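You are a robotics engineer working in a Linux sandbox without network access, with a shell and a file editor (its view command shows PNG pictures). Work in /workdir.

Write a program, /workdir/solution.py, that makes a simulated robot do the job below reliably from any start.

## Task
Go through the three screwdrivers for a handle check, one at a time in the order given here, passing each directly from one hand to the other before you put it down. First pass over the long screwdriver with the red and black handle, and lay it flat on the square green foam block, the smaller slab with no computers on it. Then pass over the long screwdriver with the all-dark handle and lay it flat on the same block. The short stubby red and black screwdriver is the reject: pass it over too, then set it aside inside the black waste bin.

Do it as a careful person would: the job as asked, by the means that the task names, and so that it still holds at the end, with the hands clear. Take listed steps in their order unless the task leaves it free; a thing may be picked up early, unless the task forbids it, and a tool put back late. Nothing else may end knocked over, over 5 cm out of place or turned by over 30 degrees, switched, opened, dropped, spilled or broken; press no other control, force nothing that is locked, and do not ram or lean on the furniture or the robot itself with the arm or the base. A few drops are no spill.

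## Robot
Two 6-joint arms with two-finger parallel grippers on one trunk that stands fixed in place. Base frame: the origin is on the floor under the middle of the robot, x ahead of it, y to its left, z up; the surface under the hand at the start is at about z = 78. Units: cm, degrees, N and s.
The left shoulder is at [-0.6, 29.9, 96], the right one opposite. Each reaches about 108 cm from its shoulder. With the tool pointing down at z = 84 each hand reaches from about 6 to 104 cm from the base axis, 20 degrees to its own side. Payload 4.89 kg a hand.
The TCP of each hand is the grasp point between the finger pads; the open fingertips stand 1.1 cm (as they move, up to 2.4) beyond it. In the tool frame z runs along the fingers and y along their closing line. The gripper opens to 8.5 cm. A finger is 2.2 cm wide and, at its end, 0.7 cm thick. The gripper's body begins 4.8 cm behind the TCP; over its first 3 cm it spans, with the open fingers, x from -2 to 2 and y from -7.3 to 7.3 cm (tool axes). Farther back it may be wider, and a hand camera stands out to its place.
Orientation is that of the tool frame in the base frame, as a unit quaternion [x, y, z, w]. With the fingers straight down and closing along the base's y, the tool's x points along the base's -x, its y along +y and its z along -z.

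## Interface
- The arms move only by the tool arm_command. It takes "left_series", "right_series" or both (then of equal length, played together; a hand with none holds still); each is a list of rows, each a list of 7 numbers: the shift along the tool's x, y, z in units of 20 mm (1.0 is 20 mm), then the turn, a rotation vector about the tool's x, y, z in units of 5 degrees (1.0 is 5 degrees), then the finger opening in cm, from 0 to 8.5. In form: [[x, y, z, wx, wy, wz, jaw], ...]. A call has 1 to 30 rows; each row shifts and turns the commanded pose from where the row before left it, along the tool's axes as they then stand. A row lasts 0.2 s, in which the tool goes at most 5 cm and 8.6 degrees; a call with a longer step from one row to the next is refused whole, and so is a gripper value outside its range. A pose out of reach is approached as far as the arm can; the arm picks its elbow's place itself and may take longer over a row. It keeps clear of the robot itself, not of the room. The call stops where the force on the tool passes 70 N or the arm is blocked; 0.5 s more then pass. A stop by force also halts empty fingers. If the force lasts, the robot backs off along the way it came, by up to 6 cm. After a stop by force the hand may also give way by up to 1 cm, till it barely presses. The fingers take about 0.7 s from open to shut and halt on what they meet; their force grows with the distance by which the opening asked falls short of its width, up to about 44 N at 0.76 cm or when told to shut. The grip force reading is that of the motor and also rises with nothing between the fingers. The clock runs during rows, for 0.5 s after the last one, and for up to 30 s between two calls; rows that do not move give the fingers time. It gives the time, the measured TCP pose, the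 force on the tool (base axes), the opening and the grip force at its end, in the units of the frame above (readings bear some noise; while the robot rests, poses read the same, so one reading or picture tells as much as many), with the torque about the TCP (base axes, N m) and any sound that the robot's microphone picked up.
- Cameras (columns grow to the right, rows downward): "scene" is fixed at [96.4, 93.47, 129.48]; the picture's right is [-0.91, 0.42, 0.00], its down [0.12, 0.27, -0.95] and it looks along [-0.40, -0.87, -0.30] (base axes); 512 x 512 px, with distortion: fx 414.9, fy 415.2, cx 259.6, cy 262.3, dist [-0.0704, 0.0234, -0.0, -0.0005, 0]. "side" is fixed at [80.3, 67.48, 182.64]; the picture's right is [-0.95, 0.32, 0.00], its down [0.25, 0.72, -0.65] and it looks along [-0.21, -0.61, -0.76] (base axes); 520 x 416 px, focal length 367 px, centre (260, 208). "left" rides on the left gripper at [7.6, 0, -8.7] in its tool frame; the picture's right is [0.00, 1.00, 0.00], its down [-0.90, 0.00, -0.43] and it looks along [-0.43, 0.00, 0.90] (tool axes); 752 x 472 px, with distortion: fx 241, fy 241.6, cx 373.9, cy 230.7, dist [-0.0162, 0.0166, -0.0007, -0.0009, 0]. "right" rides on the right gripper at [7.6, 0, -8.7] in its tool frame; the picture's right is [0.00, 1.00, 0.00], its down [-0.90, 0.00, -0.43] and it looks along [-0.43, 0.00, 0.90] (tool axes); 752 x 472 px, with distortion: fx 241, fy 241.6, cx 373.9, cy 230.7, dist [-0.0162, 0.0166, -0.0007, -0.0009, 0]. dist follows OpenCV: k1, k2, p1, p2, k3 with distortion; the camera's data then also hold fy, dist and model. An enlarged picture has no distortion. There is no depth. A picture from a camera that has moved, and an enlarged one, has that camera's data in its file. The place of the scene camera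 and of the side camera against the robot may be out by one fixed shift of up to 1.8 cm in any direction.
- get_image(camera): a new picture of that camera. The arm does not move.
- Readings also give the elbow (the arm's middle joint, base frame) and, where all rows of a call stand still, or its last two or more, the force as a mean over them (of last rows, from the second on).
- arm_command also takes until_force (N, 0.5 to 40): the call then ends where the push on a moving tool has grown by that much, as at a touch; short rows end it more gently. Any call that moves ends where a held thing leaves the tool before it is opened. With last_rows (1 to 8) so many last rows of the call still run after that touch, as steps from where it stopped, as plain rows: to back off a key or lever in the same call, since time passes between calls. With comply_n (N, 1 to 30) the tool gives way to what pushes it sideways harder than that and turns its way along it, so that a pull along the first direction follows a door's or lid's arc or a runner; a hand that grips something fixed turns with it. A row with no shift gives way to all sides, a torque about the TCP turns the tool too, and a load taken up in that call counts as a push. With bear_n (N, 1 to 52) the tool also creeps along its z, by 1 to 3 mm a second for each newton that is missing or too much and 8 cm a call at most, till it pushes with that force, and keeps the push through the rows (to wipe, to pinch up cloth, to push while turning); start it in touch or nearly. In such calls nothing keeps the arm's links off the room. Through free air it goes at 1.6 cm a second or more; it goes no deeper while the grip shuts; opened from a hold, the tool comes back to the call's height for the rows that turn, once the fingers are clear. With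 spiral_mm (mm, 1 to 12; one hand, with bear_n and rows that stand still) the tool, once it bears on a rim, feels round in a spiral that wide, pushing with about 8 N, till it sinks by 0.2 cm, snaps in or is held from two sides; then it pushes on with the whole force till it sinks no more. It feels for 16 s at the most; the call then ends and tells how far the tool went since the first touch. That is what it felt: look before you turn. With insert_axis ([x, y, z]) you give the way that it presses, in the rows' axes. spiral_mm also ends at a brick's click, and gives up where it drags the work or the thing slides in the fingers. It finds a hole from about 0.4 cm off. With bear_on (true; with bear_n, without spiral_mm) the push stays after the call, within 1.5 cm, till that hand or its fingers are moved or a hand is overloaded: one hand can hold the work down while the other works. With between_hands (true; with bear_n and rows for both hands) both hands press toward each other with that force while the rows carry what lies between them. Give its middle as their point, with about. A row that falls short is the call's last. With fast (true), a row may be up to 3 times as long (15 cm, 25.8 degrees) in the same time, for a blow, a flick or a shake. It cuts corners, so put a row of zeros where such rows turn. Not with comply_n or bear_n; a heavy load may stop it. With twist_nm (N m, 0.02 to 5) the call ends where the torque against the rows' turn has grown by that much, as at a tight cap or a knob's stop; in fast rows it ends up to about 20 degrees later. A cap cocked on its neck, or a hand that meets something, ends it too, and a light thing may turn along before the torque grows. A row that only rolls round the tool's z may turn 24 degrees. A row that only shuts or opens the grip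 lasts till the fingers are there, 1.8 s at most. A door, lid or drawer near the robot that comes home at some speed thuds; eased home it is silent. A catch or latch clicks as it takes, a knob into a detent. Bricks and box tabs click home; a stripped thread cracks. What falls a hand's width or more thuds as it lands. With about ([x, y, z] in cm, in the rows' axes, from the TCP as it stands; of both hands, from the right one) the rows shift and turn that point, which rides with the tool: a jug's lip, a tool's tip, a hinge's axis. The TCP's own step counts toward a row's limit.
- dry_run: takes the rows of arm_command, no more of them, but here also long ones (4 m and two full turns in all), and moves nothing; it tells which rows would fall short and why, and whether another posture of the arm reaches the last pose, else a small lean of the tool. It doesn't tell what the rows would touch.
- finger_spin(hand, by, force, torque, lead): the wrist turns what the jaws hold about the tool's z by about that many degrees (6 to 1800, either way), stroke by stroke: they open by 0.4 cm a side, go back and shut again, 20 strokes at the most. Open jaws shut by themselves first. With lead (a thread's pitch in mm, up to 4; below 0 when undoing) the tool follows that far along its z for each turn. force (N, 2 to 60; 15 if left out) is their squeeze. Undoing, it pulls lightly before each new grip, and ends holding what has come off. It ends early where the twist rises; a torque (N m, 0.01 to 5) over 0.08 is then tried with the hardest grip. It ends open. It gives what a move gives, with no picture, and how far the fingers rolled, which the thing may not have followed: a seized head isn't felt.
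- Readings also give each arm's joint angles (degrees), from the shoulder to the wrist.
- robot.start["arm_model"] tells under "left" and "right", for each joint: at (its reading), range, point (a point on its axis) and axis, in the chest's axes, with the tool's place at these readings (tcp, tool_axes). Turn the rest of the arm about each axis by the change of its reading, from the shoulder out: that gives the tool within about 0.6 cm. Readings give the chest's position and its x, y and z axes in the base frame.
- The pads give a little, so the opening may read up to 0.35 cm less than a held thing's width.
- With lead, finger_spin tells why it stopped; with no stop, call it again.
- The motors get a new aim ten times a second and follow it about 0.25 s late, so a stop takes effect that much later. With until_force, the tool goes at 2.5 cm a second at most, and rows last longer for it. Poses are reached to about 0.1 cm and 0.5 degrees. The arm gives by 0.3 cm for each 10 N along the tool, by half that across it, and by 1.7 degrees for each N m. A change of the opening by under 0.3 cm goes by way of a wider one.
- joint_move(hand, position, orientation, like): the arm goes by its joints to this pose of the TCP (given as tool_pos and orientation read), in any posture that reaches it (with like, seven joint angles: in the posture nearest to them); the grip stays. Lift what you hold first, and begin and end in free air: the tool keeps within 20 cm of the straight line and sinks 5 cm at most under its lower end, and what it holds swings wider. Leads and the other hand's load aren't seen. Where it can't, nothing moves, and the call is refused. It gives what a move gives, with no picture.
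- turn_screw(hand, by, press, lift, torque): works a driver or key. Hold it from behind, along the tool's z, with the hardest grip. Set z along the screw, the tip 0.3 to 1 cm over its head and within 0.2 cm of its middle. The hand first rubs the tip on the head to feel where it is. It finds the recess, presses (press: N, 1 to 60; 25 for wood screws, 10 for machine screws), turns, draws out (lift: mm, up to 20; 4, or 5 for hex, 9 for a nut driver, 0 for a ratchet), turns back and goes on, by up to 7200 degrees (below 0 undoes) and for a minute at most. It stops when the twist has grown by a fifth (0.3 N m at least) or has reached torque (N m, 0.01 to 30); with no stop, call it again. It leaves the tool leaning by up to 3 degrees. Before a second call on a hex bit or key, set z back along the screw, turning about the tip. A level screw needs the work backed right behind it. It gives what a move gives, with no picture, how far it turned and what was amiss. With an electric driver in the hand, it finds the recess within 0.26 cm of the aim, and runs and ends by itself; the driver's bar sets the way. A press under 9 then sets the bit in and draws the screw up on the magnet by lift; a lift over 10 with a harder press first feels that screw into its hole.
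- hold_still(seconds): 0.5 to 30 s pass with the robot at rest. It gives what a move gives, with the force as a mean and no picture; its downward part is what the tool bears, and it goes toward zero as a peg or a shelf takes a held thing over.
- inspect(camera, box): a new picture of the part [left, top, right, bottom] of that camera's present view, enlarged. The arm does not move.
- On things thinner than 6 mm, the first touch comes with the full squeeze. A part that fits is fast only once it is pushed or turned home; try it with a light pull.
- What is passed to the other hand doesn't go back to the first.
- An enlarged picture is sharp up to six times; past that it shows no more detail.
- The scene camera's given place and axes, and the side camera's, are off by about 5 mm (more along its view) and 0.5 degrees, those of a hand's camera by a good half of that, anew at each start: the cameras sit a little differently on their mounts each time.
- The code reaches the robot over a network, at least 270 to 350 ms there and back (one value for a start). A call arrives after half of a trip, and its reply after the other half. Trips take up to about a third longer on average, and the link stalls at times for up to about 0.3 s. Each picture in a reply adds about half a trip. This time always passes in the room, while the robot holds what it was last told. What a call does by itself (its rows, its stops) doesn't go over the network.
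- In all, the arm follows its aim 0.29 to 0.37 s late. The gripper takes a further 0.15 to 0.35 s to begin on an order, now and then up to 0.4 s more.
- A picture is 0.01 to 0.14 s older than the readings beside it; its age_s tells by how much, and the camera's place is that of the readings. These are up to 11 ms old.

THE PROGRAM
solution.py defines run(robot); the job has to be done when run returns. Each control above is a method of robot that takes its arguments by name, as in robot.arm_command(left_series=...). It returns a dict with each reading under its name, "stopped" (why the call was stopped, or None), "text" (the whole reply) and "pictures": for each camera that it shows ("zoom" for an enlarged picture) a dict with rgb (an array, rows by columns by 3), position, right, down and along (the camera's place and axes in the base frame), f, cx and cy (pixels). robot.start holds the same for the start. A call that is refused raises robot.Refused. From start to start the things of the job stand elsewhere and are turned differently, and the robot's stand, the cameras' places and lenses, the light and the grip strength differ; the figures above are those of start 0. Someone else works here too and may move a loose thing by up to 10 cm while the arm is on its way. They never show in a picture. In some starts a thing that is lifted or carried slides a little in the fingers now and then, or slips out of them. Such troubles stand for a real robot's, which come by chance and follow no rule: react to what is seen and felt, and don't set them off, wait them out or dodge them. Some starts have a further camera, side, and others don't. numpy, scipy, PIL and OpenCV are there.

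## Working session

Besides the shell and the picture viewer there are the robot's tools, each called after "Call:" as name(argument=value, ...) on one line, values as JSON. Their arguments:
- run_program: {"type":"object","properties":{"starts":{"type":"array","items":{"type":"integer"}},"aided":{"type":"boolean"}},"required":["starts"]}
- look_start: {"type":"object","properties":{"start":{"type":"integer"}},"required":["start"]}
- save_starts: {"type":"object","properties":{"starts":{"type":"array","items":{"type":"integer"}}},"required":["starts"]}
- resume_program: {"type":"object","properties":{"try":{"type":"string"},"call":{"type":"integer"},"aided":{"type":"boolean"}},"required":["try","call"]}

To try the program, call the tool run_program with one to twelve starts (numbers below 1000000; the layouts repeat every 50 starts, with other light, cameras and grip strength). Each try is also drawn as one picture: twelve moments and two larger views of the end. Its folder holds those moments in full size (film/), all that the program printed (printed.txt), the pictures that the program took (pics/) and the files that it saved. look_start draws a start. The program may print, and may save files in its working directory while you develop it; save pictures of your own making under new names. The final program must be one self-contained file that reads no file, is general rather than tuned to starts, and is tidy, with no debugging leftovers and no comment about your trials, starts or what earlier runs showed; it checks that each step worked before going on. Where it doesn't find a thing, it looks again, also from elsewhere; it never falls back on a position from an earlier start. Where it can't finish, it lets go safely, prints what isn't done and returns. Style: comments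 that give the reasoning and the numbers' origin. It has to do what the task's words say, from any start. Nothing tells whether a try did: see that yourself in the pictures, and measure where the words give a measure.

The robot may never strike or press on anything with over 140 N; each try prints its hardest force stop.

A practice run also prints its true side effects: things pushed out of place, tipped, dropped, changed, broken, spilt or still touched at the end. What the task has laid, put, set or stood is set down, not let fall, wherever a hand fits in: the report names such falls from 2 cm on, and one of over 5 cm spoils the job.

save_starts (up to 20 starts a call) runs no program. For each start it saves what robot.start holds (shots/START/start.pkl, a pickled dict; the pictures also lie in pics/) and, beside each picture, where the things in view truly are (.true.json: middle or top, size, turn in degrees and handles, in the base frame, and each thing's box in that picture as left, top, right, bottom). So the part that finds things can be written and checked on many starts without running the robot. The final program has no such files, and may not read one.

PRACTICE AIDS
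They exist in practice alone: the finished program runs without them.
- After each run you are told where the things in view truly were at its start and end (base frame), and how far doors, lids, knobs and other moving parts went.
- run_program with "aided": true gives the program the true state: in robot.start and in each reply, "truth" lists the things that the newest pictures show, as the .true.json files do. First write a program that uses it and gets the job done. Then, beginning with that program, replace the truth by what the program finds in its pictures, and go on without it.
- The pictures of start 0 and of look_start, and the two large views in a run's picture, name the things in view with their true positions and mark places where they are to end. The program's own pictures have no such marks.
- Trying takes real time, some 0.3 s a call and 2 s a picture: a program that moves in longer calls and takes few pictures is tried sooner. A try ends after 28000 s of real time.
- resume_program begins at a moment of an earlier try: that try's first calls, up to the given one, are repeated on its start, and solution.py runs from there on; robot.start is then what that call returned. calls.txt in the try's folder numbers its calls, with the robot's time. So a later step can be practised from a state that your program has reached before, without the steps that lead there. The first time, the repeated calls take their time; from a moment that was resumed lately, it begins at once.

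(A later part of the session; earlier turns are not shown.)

View /workdir/dev/m.png

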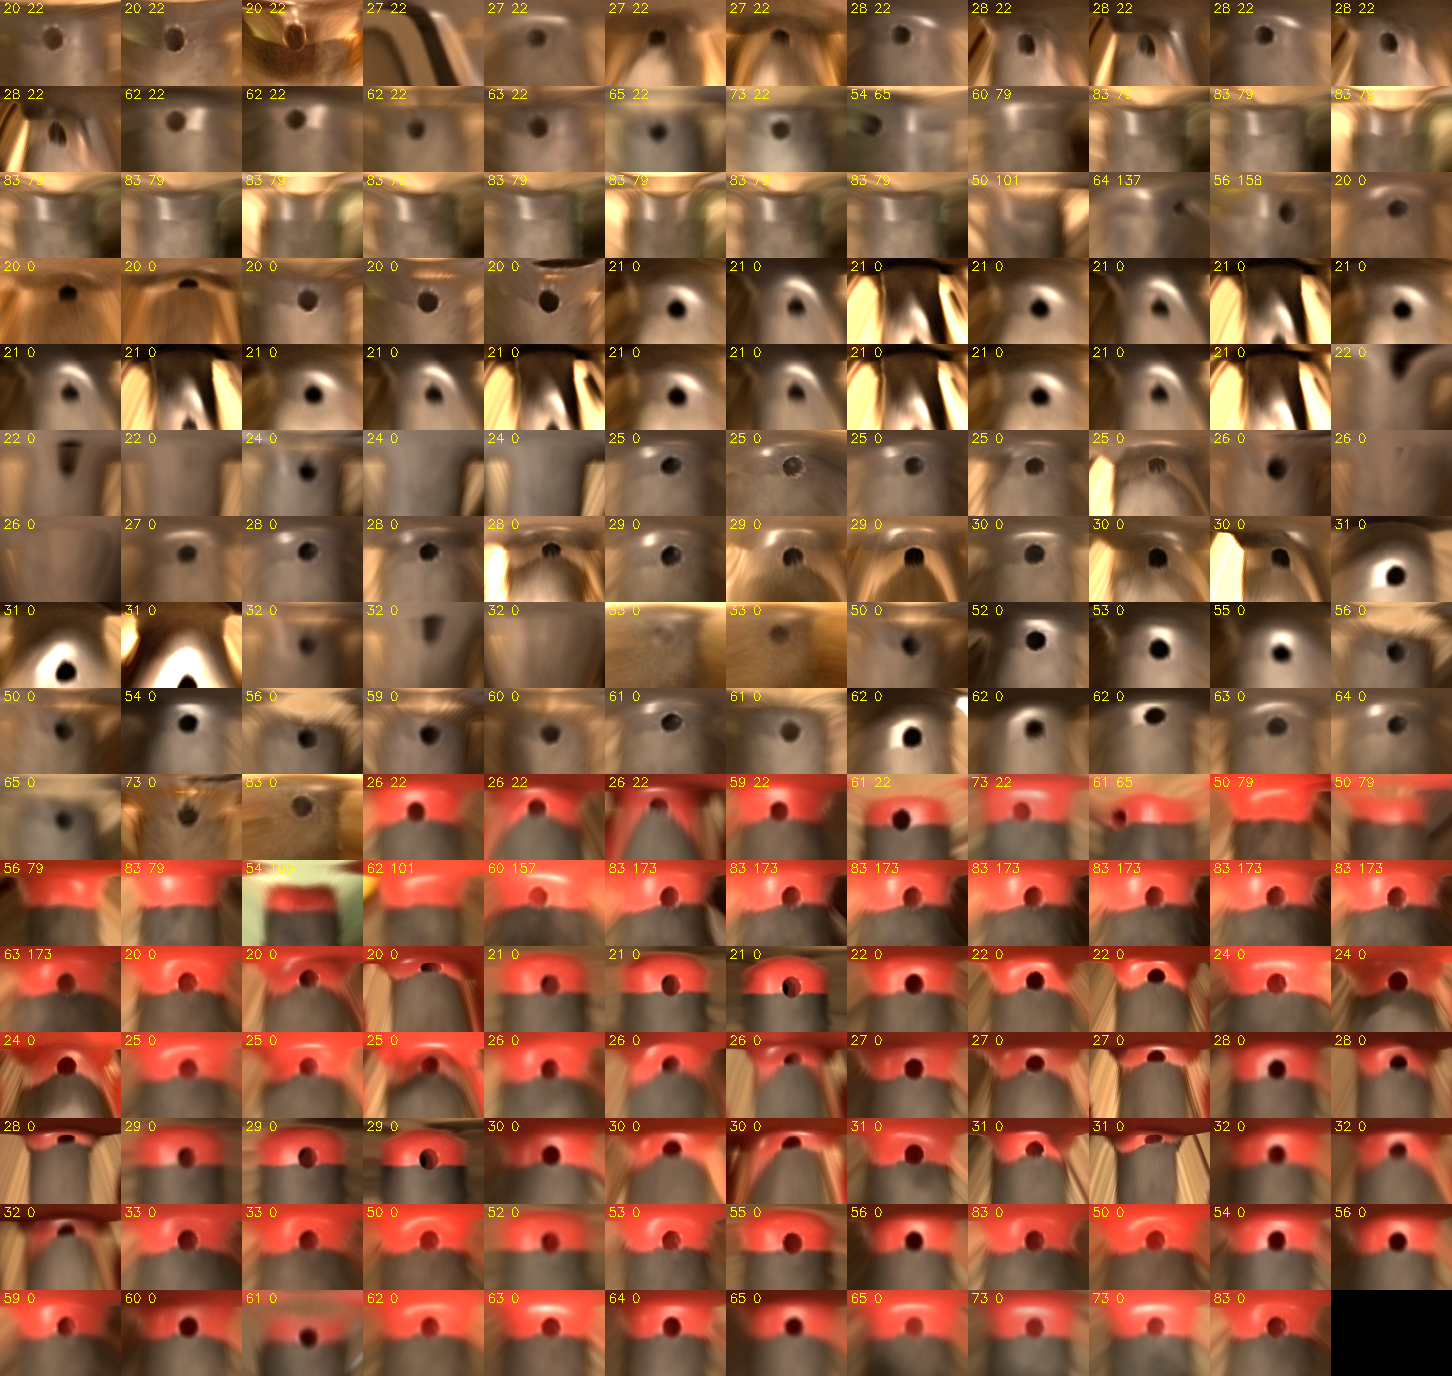

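```bash
cd /workdir && ls && wc -l src/* && cat build.sh && cat src/a_geometry.py
```

```text
__pycache__
build.sh
dev
pics
runs
shots
solution.py
src
start0
   237 src/a_geometry.py
    93 src/aided_job.py
   362 src/c_plan.py
   143 src/d_hands.py
   389 src/d_vision.py
   361 src/e_job.py
    80 src/exp1.py
    32 src/exp2.py
    19 src/inject.py
   275 src/old_c_plan.txt
    71 src/spy.py
  2062 total
#!/bin/sh
# usage: build.sh [spy [inject]]
cd /workdir; cat src/a_geometry.py src/c_plan.py src/d_vision.py src/d_hands.py src/e_job.py ${1:+src/spy.py} ${2:+src/$2.py} > solution.py && python -m py_compile solution.py && wc -l solution.py
import functools
import itertools
from collections import namedtuple

import cv2
import numpy as np
from scipy.optimize import least_squares
from scipy.spatial.transform import Rotation, Slerp

UP = np.array([0.0, 0.0, 1.0])
OTHER = {"left": "right", "right": "left"}
SIDE = {"left": 1.0, "right": -1.0}      # sign of y on that hand's side

# ---------------------------------------------------------------------------
# The things of the job. Lengths are in cm, angles in degrees throughout.
# ---------------------------------------------------------------------------

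DESK = 78.0                              # height of the desk top, as given
FOAM_SIZE = (17.5, 14.7, 2.5)            # measured in rectified pictures
BIN_FOOT, BIN_RIM, BIN_HEIGHT = 9.6, 12.0, 27.0   # outer radii and height, likewise

# A screwdriver is a solid of revolution; s runs along its axis from the butt.
#   profile: (s, radius) of the handle
#   grip:    the dark stretch of s between a red butt and a red collar, if it has them
#   slope:   how far the tip hangs when it lies on a level surface
#   rear, front: the s at which the two hands hold it in the pass
Driver = namedtuple("Driver", "name length profile grip slope rear front giver")

RED = Driver("long red and black screwdriver", 21.2,
             ((0, 0.8), (0.5, 1.55), (1.2, 1.7), (5.8, 1.63), (8.3, 1.25), (9.7, 1.38), (10.4, 1.35), (10.7, 0.8)),
             (1.7, 8.05), 4.0, 2.2, 6.6, "left")
DARK = Driver("long dark screwdriver", 20.4,
              ((0, 0.7), (0.5, 1.35), (1.2, 1.6), (5.6, 1.62), (8.2, 1.22), (9.7, 1.3), (10.5, 0.85)),
              None, 4.0, 2.2, 6.6, "right")
STUBBY = Driver("stubby screwdriver", 9.4,
                ((0, 0.9), (0.4, 1.7), (0.9, 1.76), (2.8, 1.72), (4.1, 1.35), (5.0, 1.55), (5.35, 1.15)),
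                (0.95, 3.95), 9.0, 2.2, 8.3, "left")
SHAFT_RADIUS = 0.3

Pose = namedtuple("Pose", "p R")         # TCP, and the tool's axes as columns
Line = namedtuple("Line", "butt axis")   # a screwdriver, in the base frame or (a hold) in the tool's
Foam = namedtuple("Foam", "xy yaw")      # the block's middle, and the heading of its longer side
# How a hand takes a screwdriver: at s, leaning towards the tip by lean (below 0:
# towards the butt), with its camera on the tip's side (1) or the butt's (-1).
Grip = namedtuple("Grip", "s lean camera")


def unit(v):
    return np.asarray(v, float) / np.linalg.norm(v)


def turned(v, axis, angle):
    """v turned about the unit vector axis (Rodrigues' formula)."""
    c, s = np.cos(np.radians(angle)), np.sin(np.radians(angle))
    return v * c + np.cross(axis, v) * s + axis * (axis @ v) * (1 - c)


def heading(yaw, rise=0.0):
    yaw, rise = np.radians(yaw), np.radians(rise)
    return np.array([np.cos(yaw) * np.cos(rise), np.sin(yaw) * np.cos(rise), np.sin(rise)])


def yaw_of(v):
    return np.degrees(np.arctan2(v[1], v[0]))


def angle_between(a, b):
    return np.degrees(np.arccos(np.clip(a @ b, -1, 1)))


def point_on(line, s):
    return line.butt + np.multiply.outer(s, line.axis)


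def radius_at(driver, s):
    return np.interp(s, *zip(*driver.profile), right=SHAFT_RADIUS)


def resting(driver, s, xy, yaw, surface):
    """The screwdriver lying on a level surface, with its point s over xy."""
    axis = heading(yaw, -driver.slope)
    along, radius = np.array(driver.profile).T
    height = np.max(radius - (along - s) * axis[2]) - 0.1      # the grip's flats lie 1 mm inside the profile
    return Line(np.array([xy[0], xy[1], surface + height]) - s * axis, axis)


def over_block(foam, xy):
    """How far points lie inside the block's outline; below 0 outside it."""
    axes = np.c_[heading(foam.yaw), heading(foam.yaw + 90)][:2]
    return np.min(np.array(FOAM_SIZE[:2]) / 2 - np.abs((xy - foam.xy) @ axes), axis=-1)


def surface_at(foam, xy):
    return DESK + FOAM_SIZE[2] * (over_block(foam, xy) > 0)


def lies_on(foam, driver, line):
    """Whether the block bears it on both sides of its centre of mass, which is in the handle."""
    return bool(np.all(over_block(foam, point_on(line, np.array([0.2, 0.6]) * driver.length)[:, :2]) > 0))


def may_lean(foam, driver, line):
    """Whether it is partly over the block's edge, and so may not lie level."""
    inside = over_block(foam, point_on(line, np.linspace(0, driver.length, 15))[:, :2])
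    return np.max(inside) > -0.5 and not lies_on(foam, driver, line)


def hold_of(grip, depth):
    """The screwdriver in the tool frame, with the point grip.s lying depth beyond the TCP."""
    axis = np.array([grip.camera * np.cos(np.radians(grip.lean)), 0.0, -np.sin(np.radians(grip.lean))])
    return Line(np.array([0.0, 0.0, depth]) - grip.s * axis, axis)


def in_base(pose, hold):
    return Line(pose.p + pose.R @ hold.butt, pose.R @ hold.axis)


def in_tool(pose, line):
    return Line(pose.R.T @ (line.butt - pose.p), pose.R.T @ line.axis)


def between_pads(hold):
    """A hold brought into the plane between the pads, as shutting them does."""
    return Line(hold.butt * [1, 0, 1], unit(hold.axis * [1, 0, 1]))


def tool_pose(hold, line, roll):
    """The tool pose that brings a hold onto a line: from above, rolled about the line by roll."""
    y = turned(unit(np.cross(line.axis, UP)), line.axis, roll) * np.sign(hold.axis[0])
    closing = np.array([0.0, 1.0, 0.0])
    R = np.c_[line.axis, y, np.cross(line.axis, y)] @ np.array([hold.axis, closing, np.cross(hold.axis, closing)])
    return Pose(line.butt - R @ hold.butt, R)


def backed(pose, by):
    return Pose(pose.p - by * pose.R[:, 2], pose.R)


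def raised(pose, by):
    return Pose(pose.p + by * UP, pose.R)


# ---------------------------------------------------------------------------
# The arms: posture and bulk. The controller doesn't keep the links off the
# room, and the wrist is level with the bin's rim when the fingers are at the
# desk, so every pose and path is checked against this model first.
# ---------------------------------------------------------------------------

# From robot.start["arm_model"], for the left arm; the right is its mirror image.
SHOULDER = np.array([6.0, 42.0, 96.0])
UPPER_ARM, FOREARM, WRIST_ASIDE, WRIST_AHEAD, TOOL_LENGTH = 42.5, 39.2, 13.4, 10.0, 24.2
LINK_RADIUS = 4.2                        # measured 3.8 to 4.0 in a picture from the other hand

Posture = namedtuple("Posture", "elbow wrist1 wrist2 wrist3 slack spin")


def posture(hand, pose):
    """Where the joints stand for a tool pose, elbow up, or None if that is out of reach.

    slack is the reach in hand (cm); spin is the last joint's angle.
    """
    mirror = np.array([1.0, SIDE[hand], 1.0])
    x, z = pose.R[:, 0] * mirror, pose.R[:, 2] * mirror
    wrist3 = pose.p * mirror - TOOL_LENGTH * z
    out = wrist3 - SHOULDER
    span = np.hypot(out[0], out[1])
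    if span < 25:                        # folded up against its own shoulder
        return None
    ahead = heading(yaw_of(out) + np.degrees(np.arcsin(WRIST_ASIDE / span)))
    aside = np.cross(UP, ahead)
    if abs(z @ aside) > 0.9:             # within 25 degrees of the wrist's singular line
        return None
    bend = unit(np.cross(z, aside))
    wrist2 = wrist3 - WRIST_AHEAD * bend
    wrist1 = wrist2 + WRIST_ASIDE * aside
    reach = np.linalg.norm(wrist1 - SHOULDER)
    slack = UPPER_ARM + FOREARM - reach
    if slack < -2 or reach < 20:
        return None
    lift = np.degrees(np.arccos(min(1, (UPPER_ARM ** 2 + reach ** 2 - FOREARM ** 2) / (2 * UPPER_ARM * reach))))
    elbow = SHOULDER + UPPER_ARM * turned((wrist1 - SHOULDER) / reach, aside, -lift)
    spin = np.degrees(np.arctan2(np.cross(bend, x) @ z, -bend @ x))
    return Posture(elbow * mirror, wrist1 * mirror, wrist2 * mirror, wrist3 * mirror, slack, spin)


def fingertip(opening):
    """How far the tips stand beyond the TCP: 2.4 shut, 1.1 open, on the arc of a 5.7 cm link."""
    return 2.42 - 5.7 + np.sqrt(5.7 ** 2 - (opening / 2 - 0.57) ** 2)


def lowest_fingertip(pose, opening):
    """Height of the lowest corner of the fingers, which are 2.2 wide and 0.7 thick."""
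    x, y, z = pose.R[2]
    return pose.p[2] + z * fingertip(opening) - 1.1 * abs(x) - (opening / 2 + 0.7) * abs(y)


def hand_balls(opening):
    """The hand as balls (x, y, z, radius) in the tool frame; the first four are the finger pads."""
    half = opening / 2
    balls = [(0, k * (half + 0.4), fingertip(opening) - back, 1.2) for k in (-1, 1) for back in (1.0, 2.8)]
    balls += [(0, k * (half + 1.6), -3.6, 2.1) for k in (-1, 1)]           # finger links
    balls += [(0, k * 5.0, -7.2, 2.3) for k in (-1, 1)]                    # knuckles
    balls += [(8.3, 0, -9.8, 2.2), (5.3, 0, -11.5, 1.2), (-3.8, 0, -10, 2.8)]   # camera, its stalk, plug
    balls += [(0, 0, -8, 3.3)] + [(0, 0, z, LINK_RADIUS) for z in np.arange(-12.5, -28, -2.5)]
    return np.array(balls, float)


def arm_balls(hand, pose, opening):
    """Hand, wrist and forearm as balls in the base frame, or None if the pose is out of reach."""
    joints = posture(hand, pose)
    if joints is None or abs(joints.spin) > 173:       # the last joint ends at 175
        return None
    balls = hand_balls(opening)
    balls[:, :3] = pose.p + balls[:, :3] @ pose.R.T
    # The housings stand about 2 cm out past their joints.
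    links = [np.linspace(joints.wrist3, joints.wrist2 + 0.15 * (joints.wrist2 - joints.wrist3), 6),
             np.linspace(joints.wrist2, joints.wrist1 + 0.15 * (joints.wrist1 - joints.wrist2), 7),
             np.linspace(joints.wrist1, joints.elbow, 12)]
    centres = np.vstack(links)
    return np.vstack([balls, np.c_[centres, np.full(len(centres), LINK_RADIUS)]])


def driver_balls(driver, line):
    s = np.arange(1.0, driver.length + 0.5, 1.5)
    return np.c_[point_on(line, s), radius_at(driver, s)]


def gap_between(a, b):
    return np.min(np.linalg.norm(a[:, None, :3] - b[None, :, :3], axis=2) - a[:, None, 3] - b[None, :, 3])


def gap_to_bin(balls, centre):
    """Least distance to the bin's wall, from inside or outside; the wall counts as 0.8 thick."""
    foot, wall = np.array([BIN_FOOT - 0.2, DESK]), np.array([BIN_RIM - BIN_FOOT - 0.2, BIN_HEIGHT])
    section = np.c_[np.linalg.norm(balls[:, :2] - centre, axis=1), balls[:, 2]] - foot
    nearest = np.outer(np.clip(section @ wall / (wall @ wall), 0, 1), wall)
    return np.min(np.linalg.norm(section - nearest, axis=1) - balls[:, 3]) - 0.4
```

```bash
cd /workdir && cat src/c_plan.py
```

```text
# ---------------------------------------------------------------------------
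# Planning: of many candidate poses, take the cheapest that is in reach and clear.
# ---------------------------------------------------------------------------

OPEN = 8.5
PLAY = 0.9            # room on each side between an opened finger and the handle
AMPLE = 4.0           # a gap this wide needs no more care
LEAST_GAP = 0.8       # with the padding in the balls, this covers the error in the bin's place
LEAST_SLACK = 0.8     # of reach; the arm's model is good to about 0.6
CLUTTER = 3.0         # chargers and plugs near the screwdrivers are about this tall
TALLEST = 6.5         # a screwdriver on the block, or the power strip on the big slab
CLEAR = 4.0           # drawn back by this much, the fingertips are off a handle
HOVER = 13.0          # from here the camera sees a whole screwdriver
OVER_FOAM = 7.0
STAND_OFF = 9.0       # the taking hand waits this far back
TWIST = 110.0         # the stubby is too short for two hands in line: they meet at this angle round it
# Held in one of these ways, the stubby hangs well below the fingers, and reaches the bin's floor.
BY_THE_SHAFT, BY_THE_BUTT = Grip(STUBBY.front, 55.0, -1), Grip(STUBBY.rear, -55.0, 1)
# (x, y, z, turn) for the left hand, mirrored for the right; all well above the bin's rim.
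ASIDE = (46.0, 44.0, 120.0, -25)                # out of the other arm's way
OUTLOOKS = ((52.0, 22.0, 122.0, 0), ASIDE, (44.0, 16.0, 116.0, 15), (68.0, 24.0, 122.0, 0))

Grasp = namedtuple("Grasp", "pose hold")
Pass = namedtuple("Pass", "giver taker")


def wide_for(driver, s):
    """The opening that goes round the screwdriver at s with some play."""
    return 2 * np.max(radius_at(driver, s + np.array([-1.1, 0, 1.1]))) + 2 * PLAY


def held_at(hold):
    """The s that lies between the pads."""
    return (np.array([0, 0, 1.0]) - hold.butt) @ hold.axis


def station(hand, place):
    """The pose at one of the OUTLOOKS, or ASIDE: fingers nearly down, camera on the robot's side."""
    x, y, z, turn = place
    ahead, down = heading(turn * SIDE[hand]), heading(turn * SIDE[hand], -80)
    back = unit(np.cross(down, np.cross(down, ahead)))
    return Pose(np.array([x, y * SIDE[hand], z]), np.c_[back, np.cross(down, back), down])


def way_between(hand, start, goal):
    """Poses 1 cm or 2 degrees apart on the straight way, or None if the arm can't follow it.

    The hand swings about the vertical, so that what it holds stays level, and
    the way round that doesn't take the last joint past its end.
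    """
    change = Rotation.from_matrix(goal.R @ start.R.T)
    _, _, z, w = change.as_quat()
    least = (2 * np.degrees(np.arctan2(z, w)) + 180) % 360 - 180
    for swing in (least, least - np.copysign(360, least)):
        tip = (Rotation.from_rotvec(-swing * UP, degrees=True) * change).as_rotvec(degrees=True)
        steps = 1 + int(max(np.linalg.norm(goal.p - start.p), np.linalg.norm(tip) / 2, abs(swing) / 2))
        t = np.linspace(0, 1, steps + 1)[:, None]
        turns = Rotation.from_rotvec(t * swing * UP, degrees=True) * Rotation.from_rotvec(t * tip, degrees=True)
        poses = [Pose(p, R) for p, R in zip(start.p + t * (goal.p - start.p), turns.as_matrix() @ start.R)]
        joints = [posture(hand, pose) for pose in poses[::3] + [goal]]
        if (all(joints) and np.max(np.abs(np.diff([j.spin for j in joints]))) < 90
                and min(j.slack for j in joints) > min(LEAST_SLACK, joints[0].slack) - 0.2):
            return poses
    return None


def gap_at(hand, pose, opening, bin_xy, load=None, other=None):
    """Least gap from the arm and its load (driver, hold) to the bin, the desk's clutter and the other arm."""
    balls = arm_balls(hand, pose, opening)
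    if balls is None:
        return -np.inf
    gap = np.min(balls[6:, 2] - balls[6:, 3]) - DESK - CLUTTER + AMPLE / 2
    if load is not None:
        balls = np.vstack([balls, driver_balls(load[0], in_base(pose, load[1]))])
    if bin_xy is not None:
        gap = min(gap, gap_to_bin(balls, bin_xy))
    if other is not None:
        gap = min(gap, gap_between(balls, other))
    return gap


def cost_of(hand, poses, opening, bin_xy, load=None):
    """What speaks against a run of poses: narrow gaps, a stretched arm, the last joint near its end."""
    gap = np.inf
    for pose in poses:
        gap = min(gap, gap_at(hand, pose, opening, bin_xy, load))
        if gap < LEAST_GAP:
            return np.inf
    joints = [posture(hand, pose) for pose in poses]
    slack, spin = min(j.slack for j in joints), max(abs(j.spin) for j in joints)
    if slack < LEAST_SLACK or spin > 168:
        return np.inf
    return max(0, AMPLE - gap) ** 2 + 0.5 * max(0, 3 - slack) ** 2 + 0.1 * max(0, spin - 150)


def cheapest(options):
    """options: (cost known beforehand, function that gives the further cost and the plan)."""
    best, plan = np.inf, None
    for cost, work_out in sorted(options, key=lambda option: option[0]):
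        if cost >= best:
            break
        more, candidate = work_out()
        if cost + more < best:
            best, plan = cost + more, candidate
    return best, plan


def plan_route(hand, start, goal, opening, bin_xy, load, other):
    """Legs from start to goal: straight if that is clear, else by way of points as little higher and nearer as will do.

    A low way over the desk keeps a fall short, should the load slip.
    """
    def gap(pose):
        lowest = lowest_fingertip(pose, opening)
        if load is not None:
            balls = driver_balls(load[0], in_base(pose, load[1]))
            lowest = min(lowest, np.min(balls[:, 2] - balls[:, 3]))
        return min(gap_at(hand, pose, opening, bin_xy, load, other), lowest - DESK - TALLEST + AMPLE / 2)

    def via(pose, height, pull):
        home = SHOULDER * [1, SIDE[hand], 1] - pose.p
        return Pose(pose.p + pull * heading(yaw_of(home)) + max(0, height - pose.p[2]) * UP, pose.R)

    def routes():
        yield []
        yield [Pose(goal.p, start.R)]
        yield [Pose(start.p, goal.R)]
        for rise, pull in sorted(itertools.product((0, 6, 12, 20, 28, 36), (0, 6, 12)),
                                 key=lambda detour: detour[0] + 2.5 * detour[1])[1:]:
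            height = min(min(start.p[2], goal.p[2]) + rise, 126.0)
            first, last = via(start, height, pull), via(goal, height, pull)
            yield from ([first], [last], [first, last], [first, Pose(last.p, first.R)])

    if gap_at(hand, goal, opening, bin_xy, load) < 0:
        return None
    wanted = min(AMPLE - 1, gap(start), gap(goal)) - 0.3
    best, widest = None, min(LEAST_GAP, wanted) - 0.1
    for route in routes():
        route = [start, *route, goal]
        legs = [way_between(hand, a, b) for a, b in zip(route, route[1:])]
        if any(leg is None for leg in legs):
            continue
        poses = [pose for leg in legs for pose in leg]
        if all(gap(pose) > widest for pose in poses[::11]):
            least = min(gap(pose) for pose in poses[::2])
            if least > widest:
                best, widest = legs, least
            if least >= wanted:
                break
    return best


def hovering(pose):
    """Where the hand comes from and goes to: back along the fingers till they are clear, then up."""
    return raised(backed(pose, CLEAR), HOVER - CLEAR)


def grasp_on(driver, line, grip, roll, spare):
    """The grasp of a lying screwdriver, as deep as leaves the fingertips spare above what it lies on."""
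    pose = tool_pose(hold_of(grip, 0.0), line, roll)
    surface = point_on(line, grip.s)[2] - point_on(resting(driver, grip.s, (0, 0), 0, 0.0), grip.s)[2]
    openings = (wide_for(driver, grip.s), 2 * radius_at(driver, grip.s))
    short = surface + spare - min(lowest_fingertip(pose, opening) for opening in openings)
    depth = max(0.9, short / -pose.R[2, 2])
    return Grasp(backed(pose, depth), hold_of(grip, depth))


def plan_pick(hand, driver, line, grip, bin_xy):
    """Cost and grasp for one grip: square from above, or rolled about the axis if only that makes room."""
    def work_out(roll):
        grasp = grasp_on(driver, line, grip, roll, 0.25)
        poses = [grasp.pose, backed(grasp.pose, CLEAR), hovering(grasp.pose)]
        return cost_of(hand, poses, wide_for(driver, grip.s), bin_xy), grasp

    return cheapest([((roll / 3) ** 2, functools.partial(work_out, roll))
                     for roll in (0, -4, 4, -8, 8, -12, 12, -17, 17)])


def pass_poses(giver, first, second, twist, point, turn):
    """Both hands' poses round a point: they form an upright V, each leaning to its own side.

    twist is the angle between them about the screwdriver; turn swings the V about the vertical.
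    """
    line = Line(-held_at(second) * heading(0), heading(0))
    poses = [tool_pose(first, line, 0.0), tool_pose(second, line, twist)]
    z_giver, z_taker = (pose.R[:, 2] for pose in poses)
    down, apart, aside = unit(z_giver + z_taker), unit(z_taker - z_giver), heading(90 * SIDE[giver] + turn)
    R = np.c_[-UP, aside, np.cross(-UP, aside)] @ np.array([down, apart, np.cross(down, apart)])
    return Pass(*(Pose(point + R @ pose.p, R @ pose.R) for pose in poses))


@functools.lru_cache(maxsize=None)
def hands_fit(first, second, twist):
    """Whether two grips leave room between the hands; the plugs and cameras come closest."""
    hands = []
    for pose in pass_poses("left", hold_of(first, 1.3), hold_of(second, 1.3), twist, np.zeros(3), 0):
        hands.append(hand_balls(5.0)[4:])
        hands[-1][:, :3] = pose.p + hands[-1][:, :3] @ pose.R.T
    return gap_between(*hands) > 2.0


def plan_pass(giver, driver, first, second, line, foam, bin_xy):
    """Where to pass: low, beside the block and no nearer the desk's edge than it lay, so that a slip does no harm."""
    taker = OTHER[giver]
    near_x = np.clip(point_on(line, driver.rear)[0], 56.0, 62.0)

    def work_out(ahead, y, height, turn, twist):
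        poses = pass_poses(giver, first, second, twist, np.array([near_x + ahead, y, DESK + height]), turn)
        load = driver_balls(driver, in_base(poses.giver, first))
        if np.min(load[:, 2] - load[:, 3]) < DESK + TALLEST + 1.5:
            return np.inf, None
        cost = (cost_of(giver, [poses.giver, backed(poses.giver, STAND_OFF)], OPEN, bin_xy, (driver, first))
                + cost_of(taker, [poses.taker, backed(poses.taker, STAND_OFF)], OPEN, bin_xy))
        if np.isfinite(cost) and gap_between(arm_balls(giver, poses.giver, 3.5)[-30:],
                                             arm_balls(taker, poses.taker, 5.5)[-30:]) < 2.0:
            cost = np.inf
        return cost, poses

    twists = (TWIST, -TWIST) if driver is STUBBY else (0,)
    return cheapest([((ahead / 8) ** 2 + ((y - 6) / 14) ** 2 + (height - 11) / 5 + (turn / 30) ** 2
                      + 0.2 * max(0, 6 + over_block(foam, np.array([near_x + ahead, y]))),
                      functools.partial(work_out, ahead, y, height, turn, twist))
                     for ahead in (0, -5, 5) for y in (6, -2, 14, 22) for height in (11, 13, 17, 23, 32)
                     for turn in (0, -15, 15, -30, 30, -45, 45) for twist in twists])[1]


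def foam_lines(driver, foam):
    """Places on the block as (cost, line): 3.4 to either side of its middle, best along its long side.

    The screwdrivers are longer than the block; they are shifted 1 cm towards
    the tip so that the handle, which bears the weight, is well on it.
    """
    for turn, across in itertools.product(range(0, 360, 15), (-3.4, 3.4)):
        axis = heading(foam.yaw + turn)
        xy = foam.xy + (axis + across * np.cross(UP, axis))[:2]
        askew = min(turn % 90, -turn % 90)
        cost = 1.5 * np.sin(np.radians(turn)) ** 2 + askew / 10
        yield cost, resting(driver, driver.length / 2, xy, foam.yaw + turn, DESK + FOAM_SIZE[2])


def laying_cost(hand, driver, hold, line, bin_xy):
    pose = tool_pose(hold, line, 0.0)
    poses = [pose, raised(pose, OVER_FOAM), backed(pose, CLEAR)]
    return cost_of(hand, poses, wide_for(driver, held_at(hold)), bin_xy, (driver, hold)), pose


def placing_hold(driver, grip):
    """The hold to put it down with: on the block, the fingertips are to reach the foam just as the handle does."""
    if driver is STUBBY:
        return hold_of(grip, 0.9)
    return grasp_on(driver, resting(driver, grip.s, (0, 0), 0, 0.0), grip, 0.0, 0.0).hold


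def plan_laying(hand, driver, hold, foam, bin_xy, neighbour):
    """Cost and tool pose of the best place on the block.

    neighbour: balls of the screwdriver that lies there already. If there is
    none, the other hand must be able to reach the place that is left.
    """
    def place_left(line):
        across = unit(np.cross(UP, line.axis))[:2]
        middle = point_on(line, driver.length / 2)[:2]
        xy = middle - 2 * across * ((middle - foam.xy) @ across)
        follower = placing_hold(DARK, Grip(DARK.front, 26.0, 1))
        return min(20.0, *(laying_cost(OTHER[DARK.giver], DARK, follower, resting(
            DARK, DARK.length / 2, xy - (turn > 0) * 2 * line.axis[:2], yaw_of(line.axis) + turn,
            DESK + FOAM_SIZE[2]), bin_xy)[0] for turn in (0, 180)))

    def work_out(line):
        cost, pose = laying_cost(hand, driver, hold, line, bin_xy)
        if neighbour is None and np.isfinite(cost):
            cost += place_left(line)
        return cost, pose

    options = []
    for cost, line in foam_lines(driver, foam):
        if neighbour is not None:
            # The opened fingers need PLAY and their own 0.7 beside the handle.
            room = gap_between(driver_balls(driver, line), neighbour)
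            if room < PLAY + 0.7 + 0.3:
                continue
            cost += 2 * max(0, 2.8 - room)
        options.append((cost, functools.partial(work_out, line)))
    return cheapest(options)


def grip_choices(driver, passed):
    """(cost, grip to pick it up with, grip to put it down with).

    For a long screwdriver both hands come from above, one behind the other and
    leaning apart. The giver takes the rear if it can: that leaves the taker the
    rest of the handle, should it slide. The bare shaft is the last resort, for
    when something lies against the handle.
    """
    def grips(s, leans, cost=0.0):       # the leans are from upright, as it lies
        return [(cost + (lean / 25) ** 2, Grip(s, lean - driver.slope, camera)) for lean in leans for camera in (1, -1)]

    end, apart, either_way = driver.profile[-1][0], np.array([12, 20, 28, 36, 44]), (0, -12, 12, -24, 24, -36, 36)
    shaft = grips(end + 2.0, (0, 12, 20), 12.0)      # leaning further, only a corner of the pads would reach it
    if passed:
        choices = grips(0.5 * end, either_way) + grips(0.25 * end, either_way, 1.0) + shaft
        return [(cost, grip, grip) for cost, grip in choices]
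    if driver is STUBBY:
        ways = [(grips(driver.rear, either_way), [(0, BY_THE_SHAFT)]), (shaft, [(0, BY_THE_BUTT)])]
    else:
        rear, front = grips(driver.rear, -apart), grips(driver.front, apart)
        ways = [(rear, front), (grips(driver.front, apart, 3.0), rear), (shaft, rear)]
    return [(a + b, first, second) for firsts, seconds in ways for a, first in firsts for b, second in seconds
            if hands_fit(first, second, TWIST if driver is STUBBY else 0)]


BIN_FLOOR = DESK + 0.4


def plan_binning(hand, driver, hold, bin_xy):
    """Cost and poses from over the rim down to 1 cm past touching the bin's floor, or as far as the wrist allows.

    The hand's widest part, from plug to camera, is kept centred in the bin.
    Tilting the fingers back towards the robot lifts the wrist off the rim at
    the bottom; tilting them outwards gains reach at the top.
    """
    opening = wide_for(driver, held_at(hold))
    out = yaw_of(np.append(bin_xy, 0) - SHOULDER * [1, SIDE[hand], 1])
    over_rim = BIN_HEIGHT + 3.0

    def pose_at(height, tilt, spin):
        z = heading(out + 180, tilt - 90)
        x = turned(unit(np.cross(z, np.cross(z, heading(out)))), z, spin)
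        R = np.c_[x, np.cross(z, x), z]
        centred = [2.0, 0.0, np.interp(height, (8, 22), (-10, 0))]
        pose = Pose(np.append(bin_xy, 0.0) - R @ centred, R)
        balls = driver_balls(driver, in_base(pose, hold))
        lowest = min(np.min(balls[:, 2] - balls[:, 3]), lowest_fingertip(pose, opening))
        return raised(pose, BIN_FLOOR + height - lowest)

    def work_out(low_tilt, top_tilt, spin, short):
        poses = [pose_at(height, np.interp(height, (4, over_rim), (low_tilt, top_tilt)), spin)
                 for height in np.linspace(over_rim, short, 9)]
        return cost_of(hand, poses[::-1], opening, bin_xy, (driver, hold)), poses

    return cheapest([(4 * (short + 1) + (low / 20) ** 2 + (top / 20) ** 2,
                      functools.partial(work_out, low, top, spin, short))
                     for low in (0, 6, 12, 18) for top in (0, -12, -24) for spin in range(-160, 161, 20)
                     for short in (-1, 0, 1, 2, 3, 4)])


def plan_setting_down(hand, driver, hold, line, foam, bin_xy):
    """A pose that brings a hold down, as nearly level as the hand allows: where it lay, else before the block."""
    def work_out(xy, turn, rise):
        axis = heading(yaw_of(line.axis) + turn, rise)
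        goal = Line(np.append(xy, DESK + 2.0) - driver.rear * axis, axis)
        if np.max(over_block(foam, driver_balls(driver, goal)[:, :2])) > -3.5:
            return np.inf, None
        pose = tool_pose(hold, goal, 0.0)
        return cost_of(hand, [pose, raised(pose, HOVER)], OPEN, bin_xy, (driver, hold)), pose

    places = [point_on(line, driver.rear)[:2]] + [(60.0, y) for y in (0, -10, 10, 20)]
    return cheapest([(2 * rank + abs(turn) / 30 + abs(rise) / 10, functools.partial(work_out, xy, turn, rise))
                     for rank, xy in enumerate(places) for turn in range(-180, 180, 30)
                     for rise in (-driver.slope, 15, 30, 45)])[1]
```

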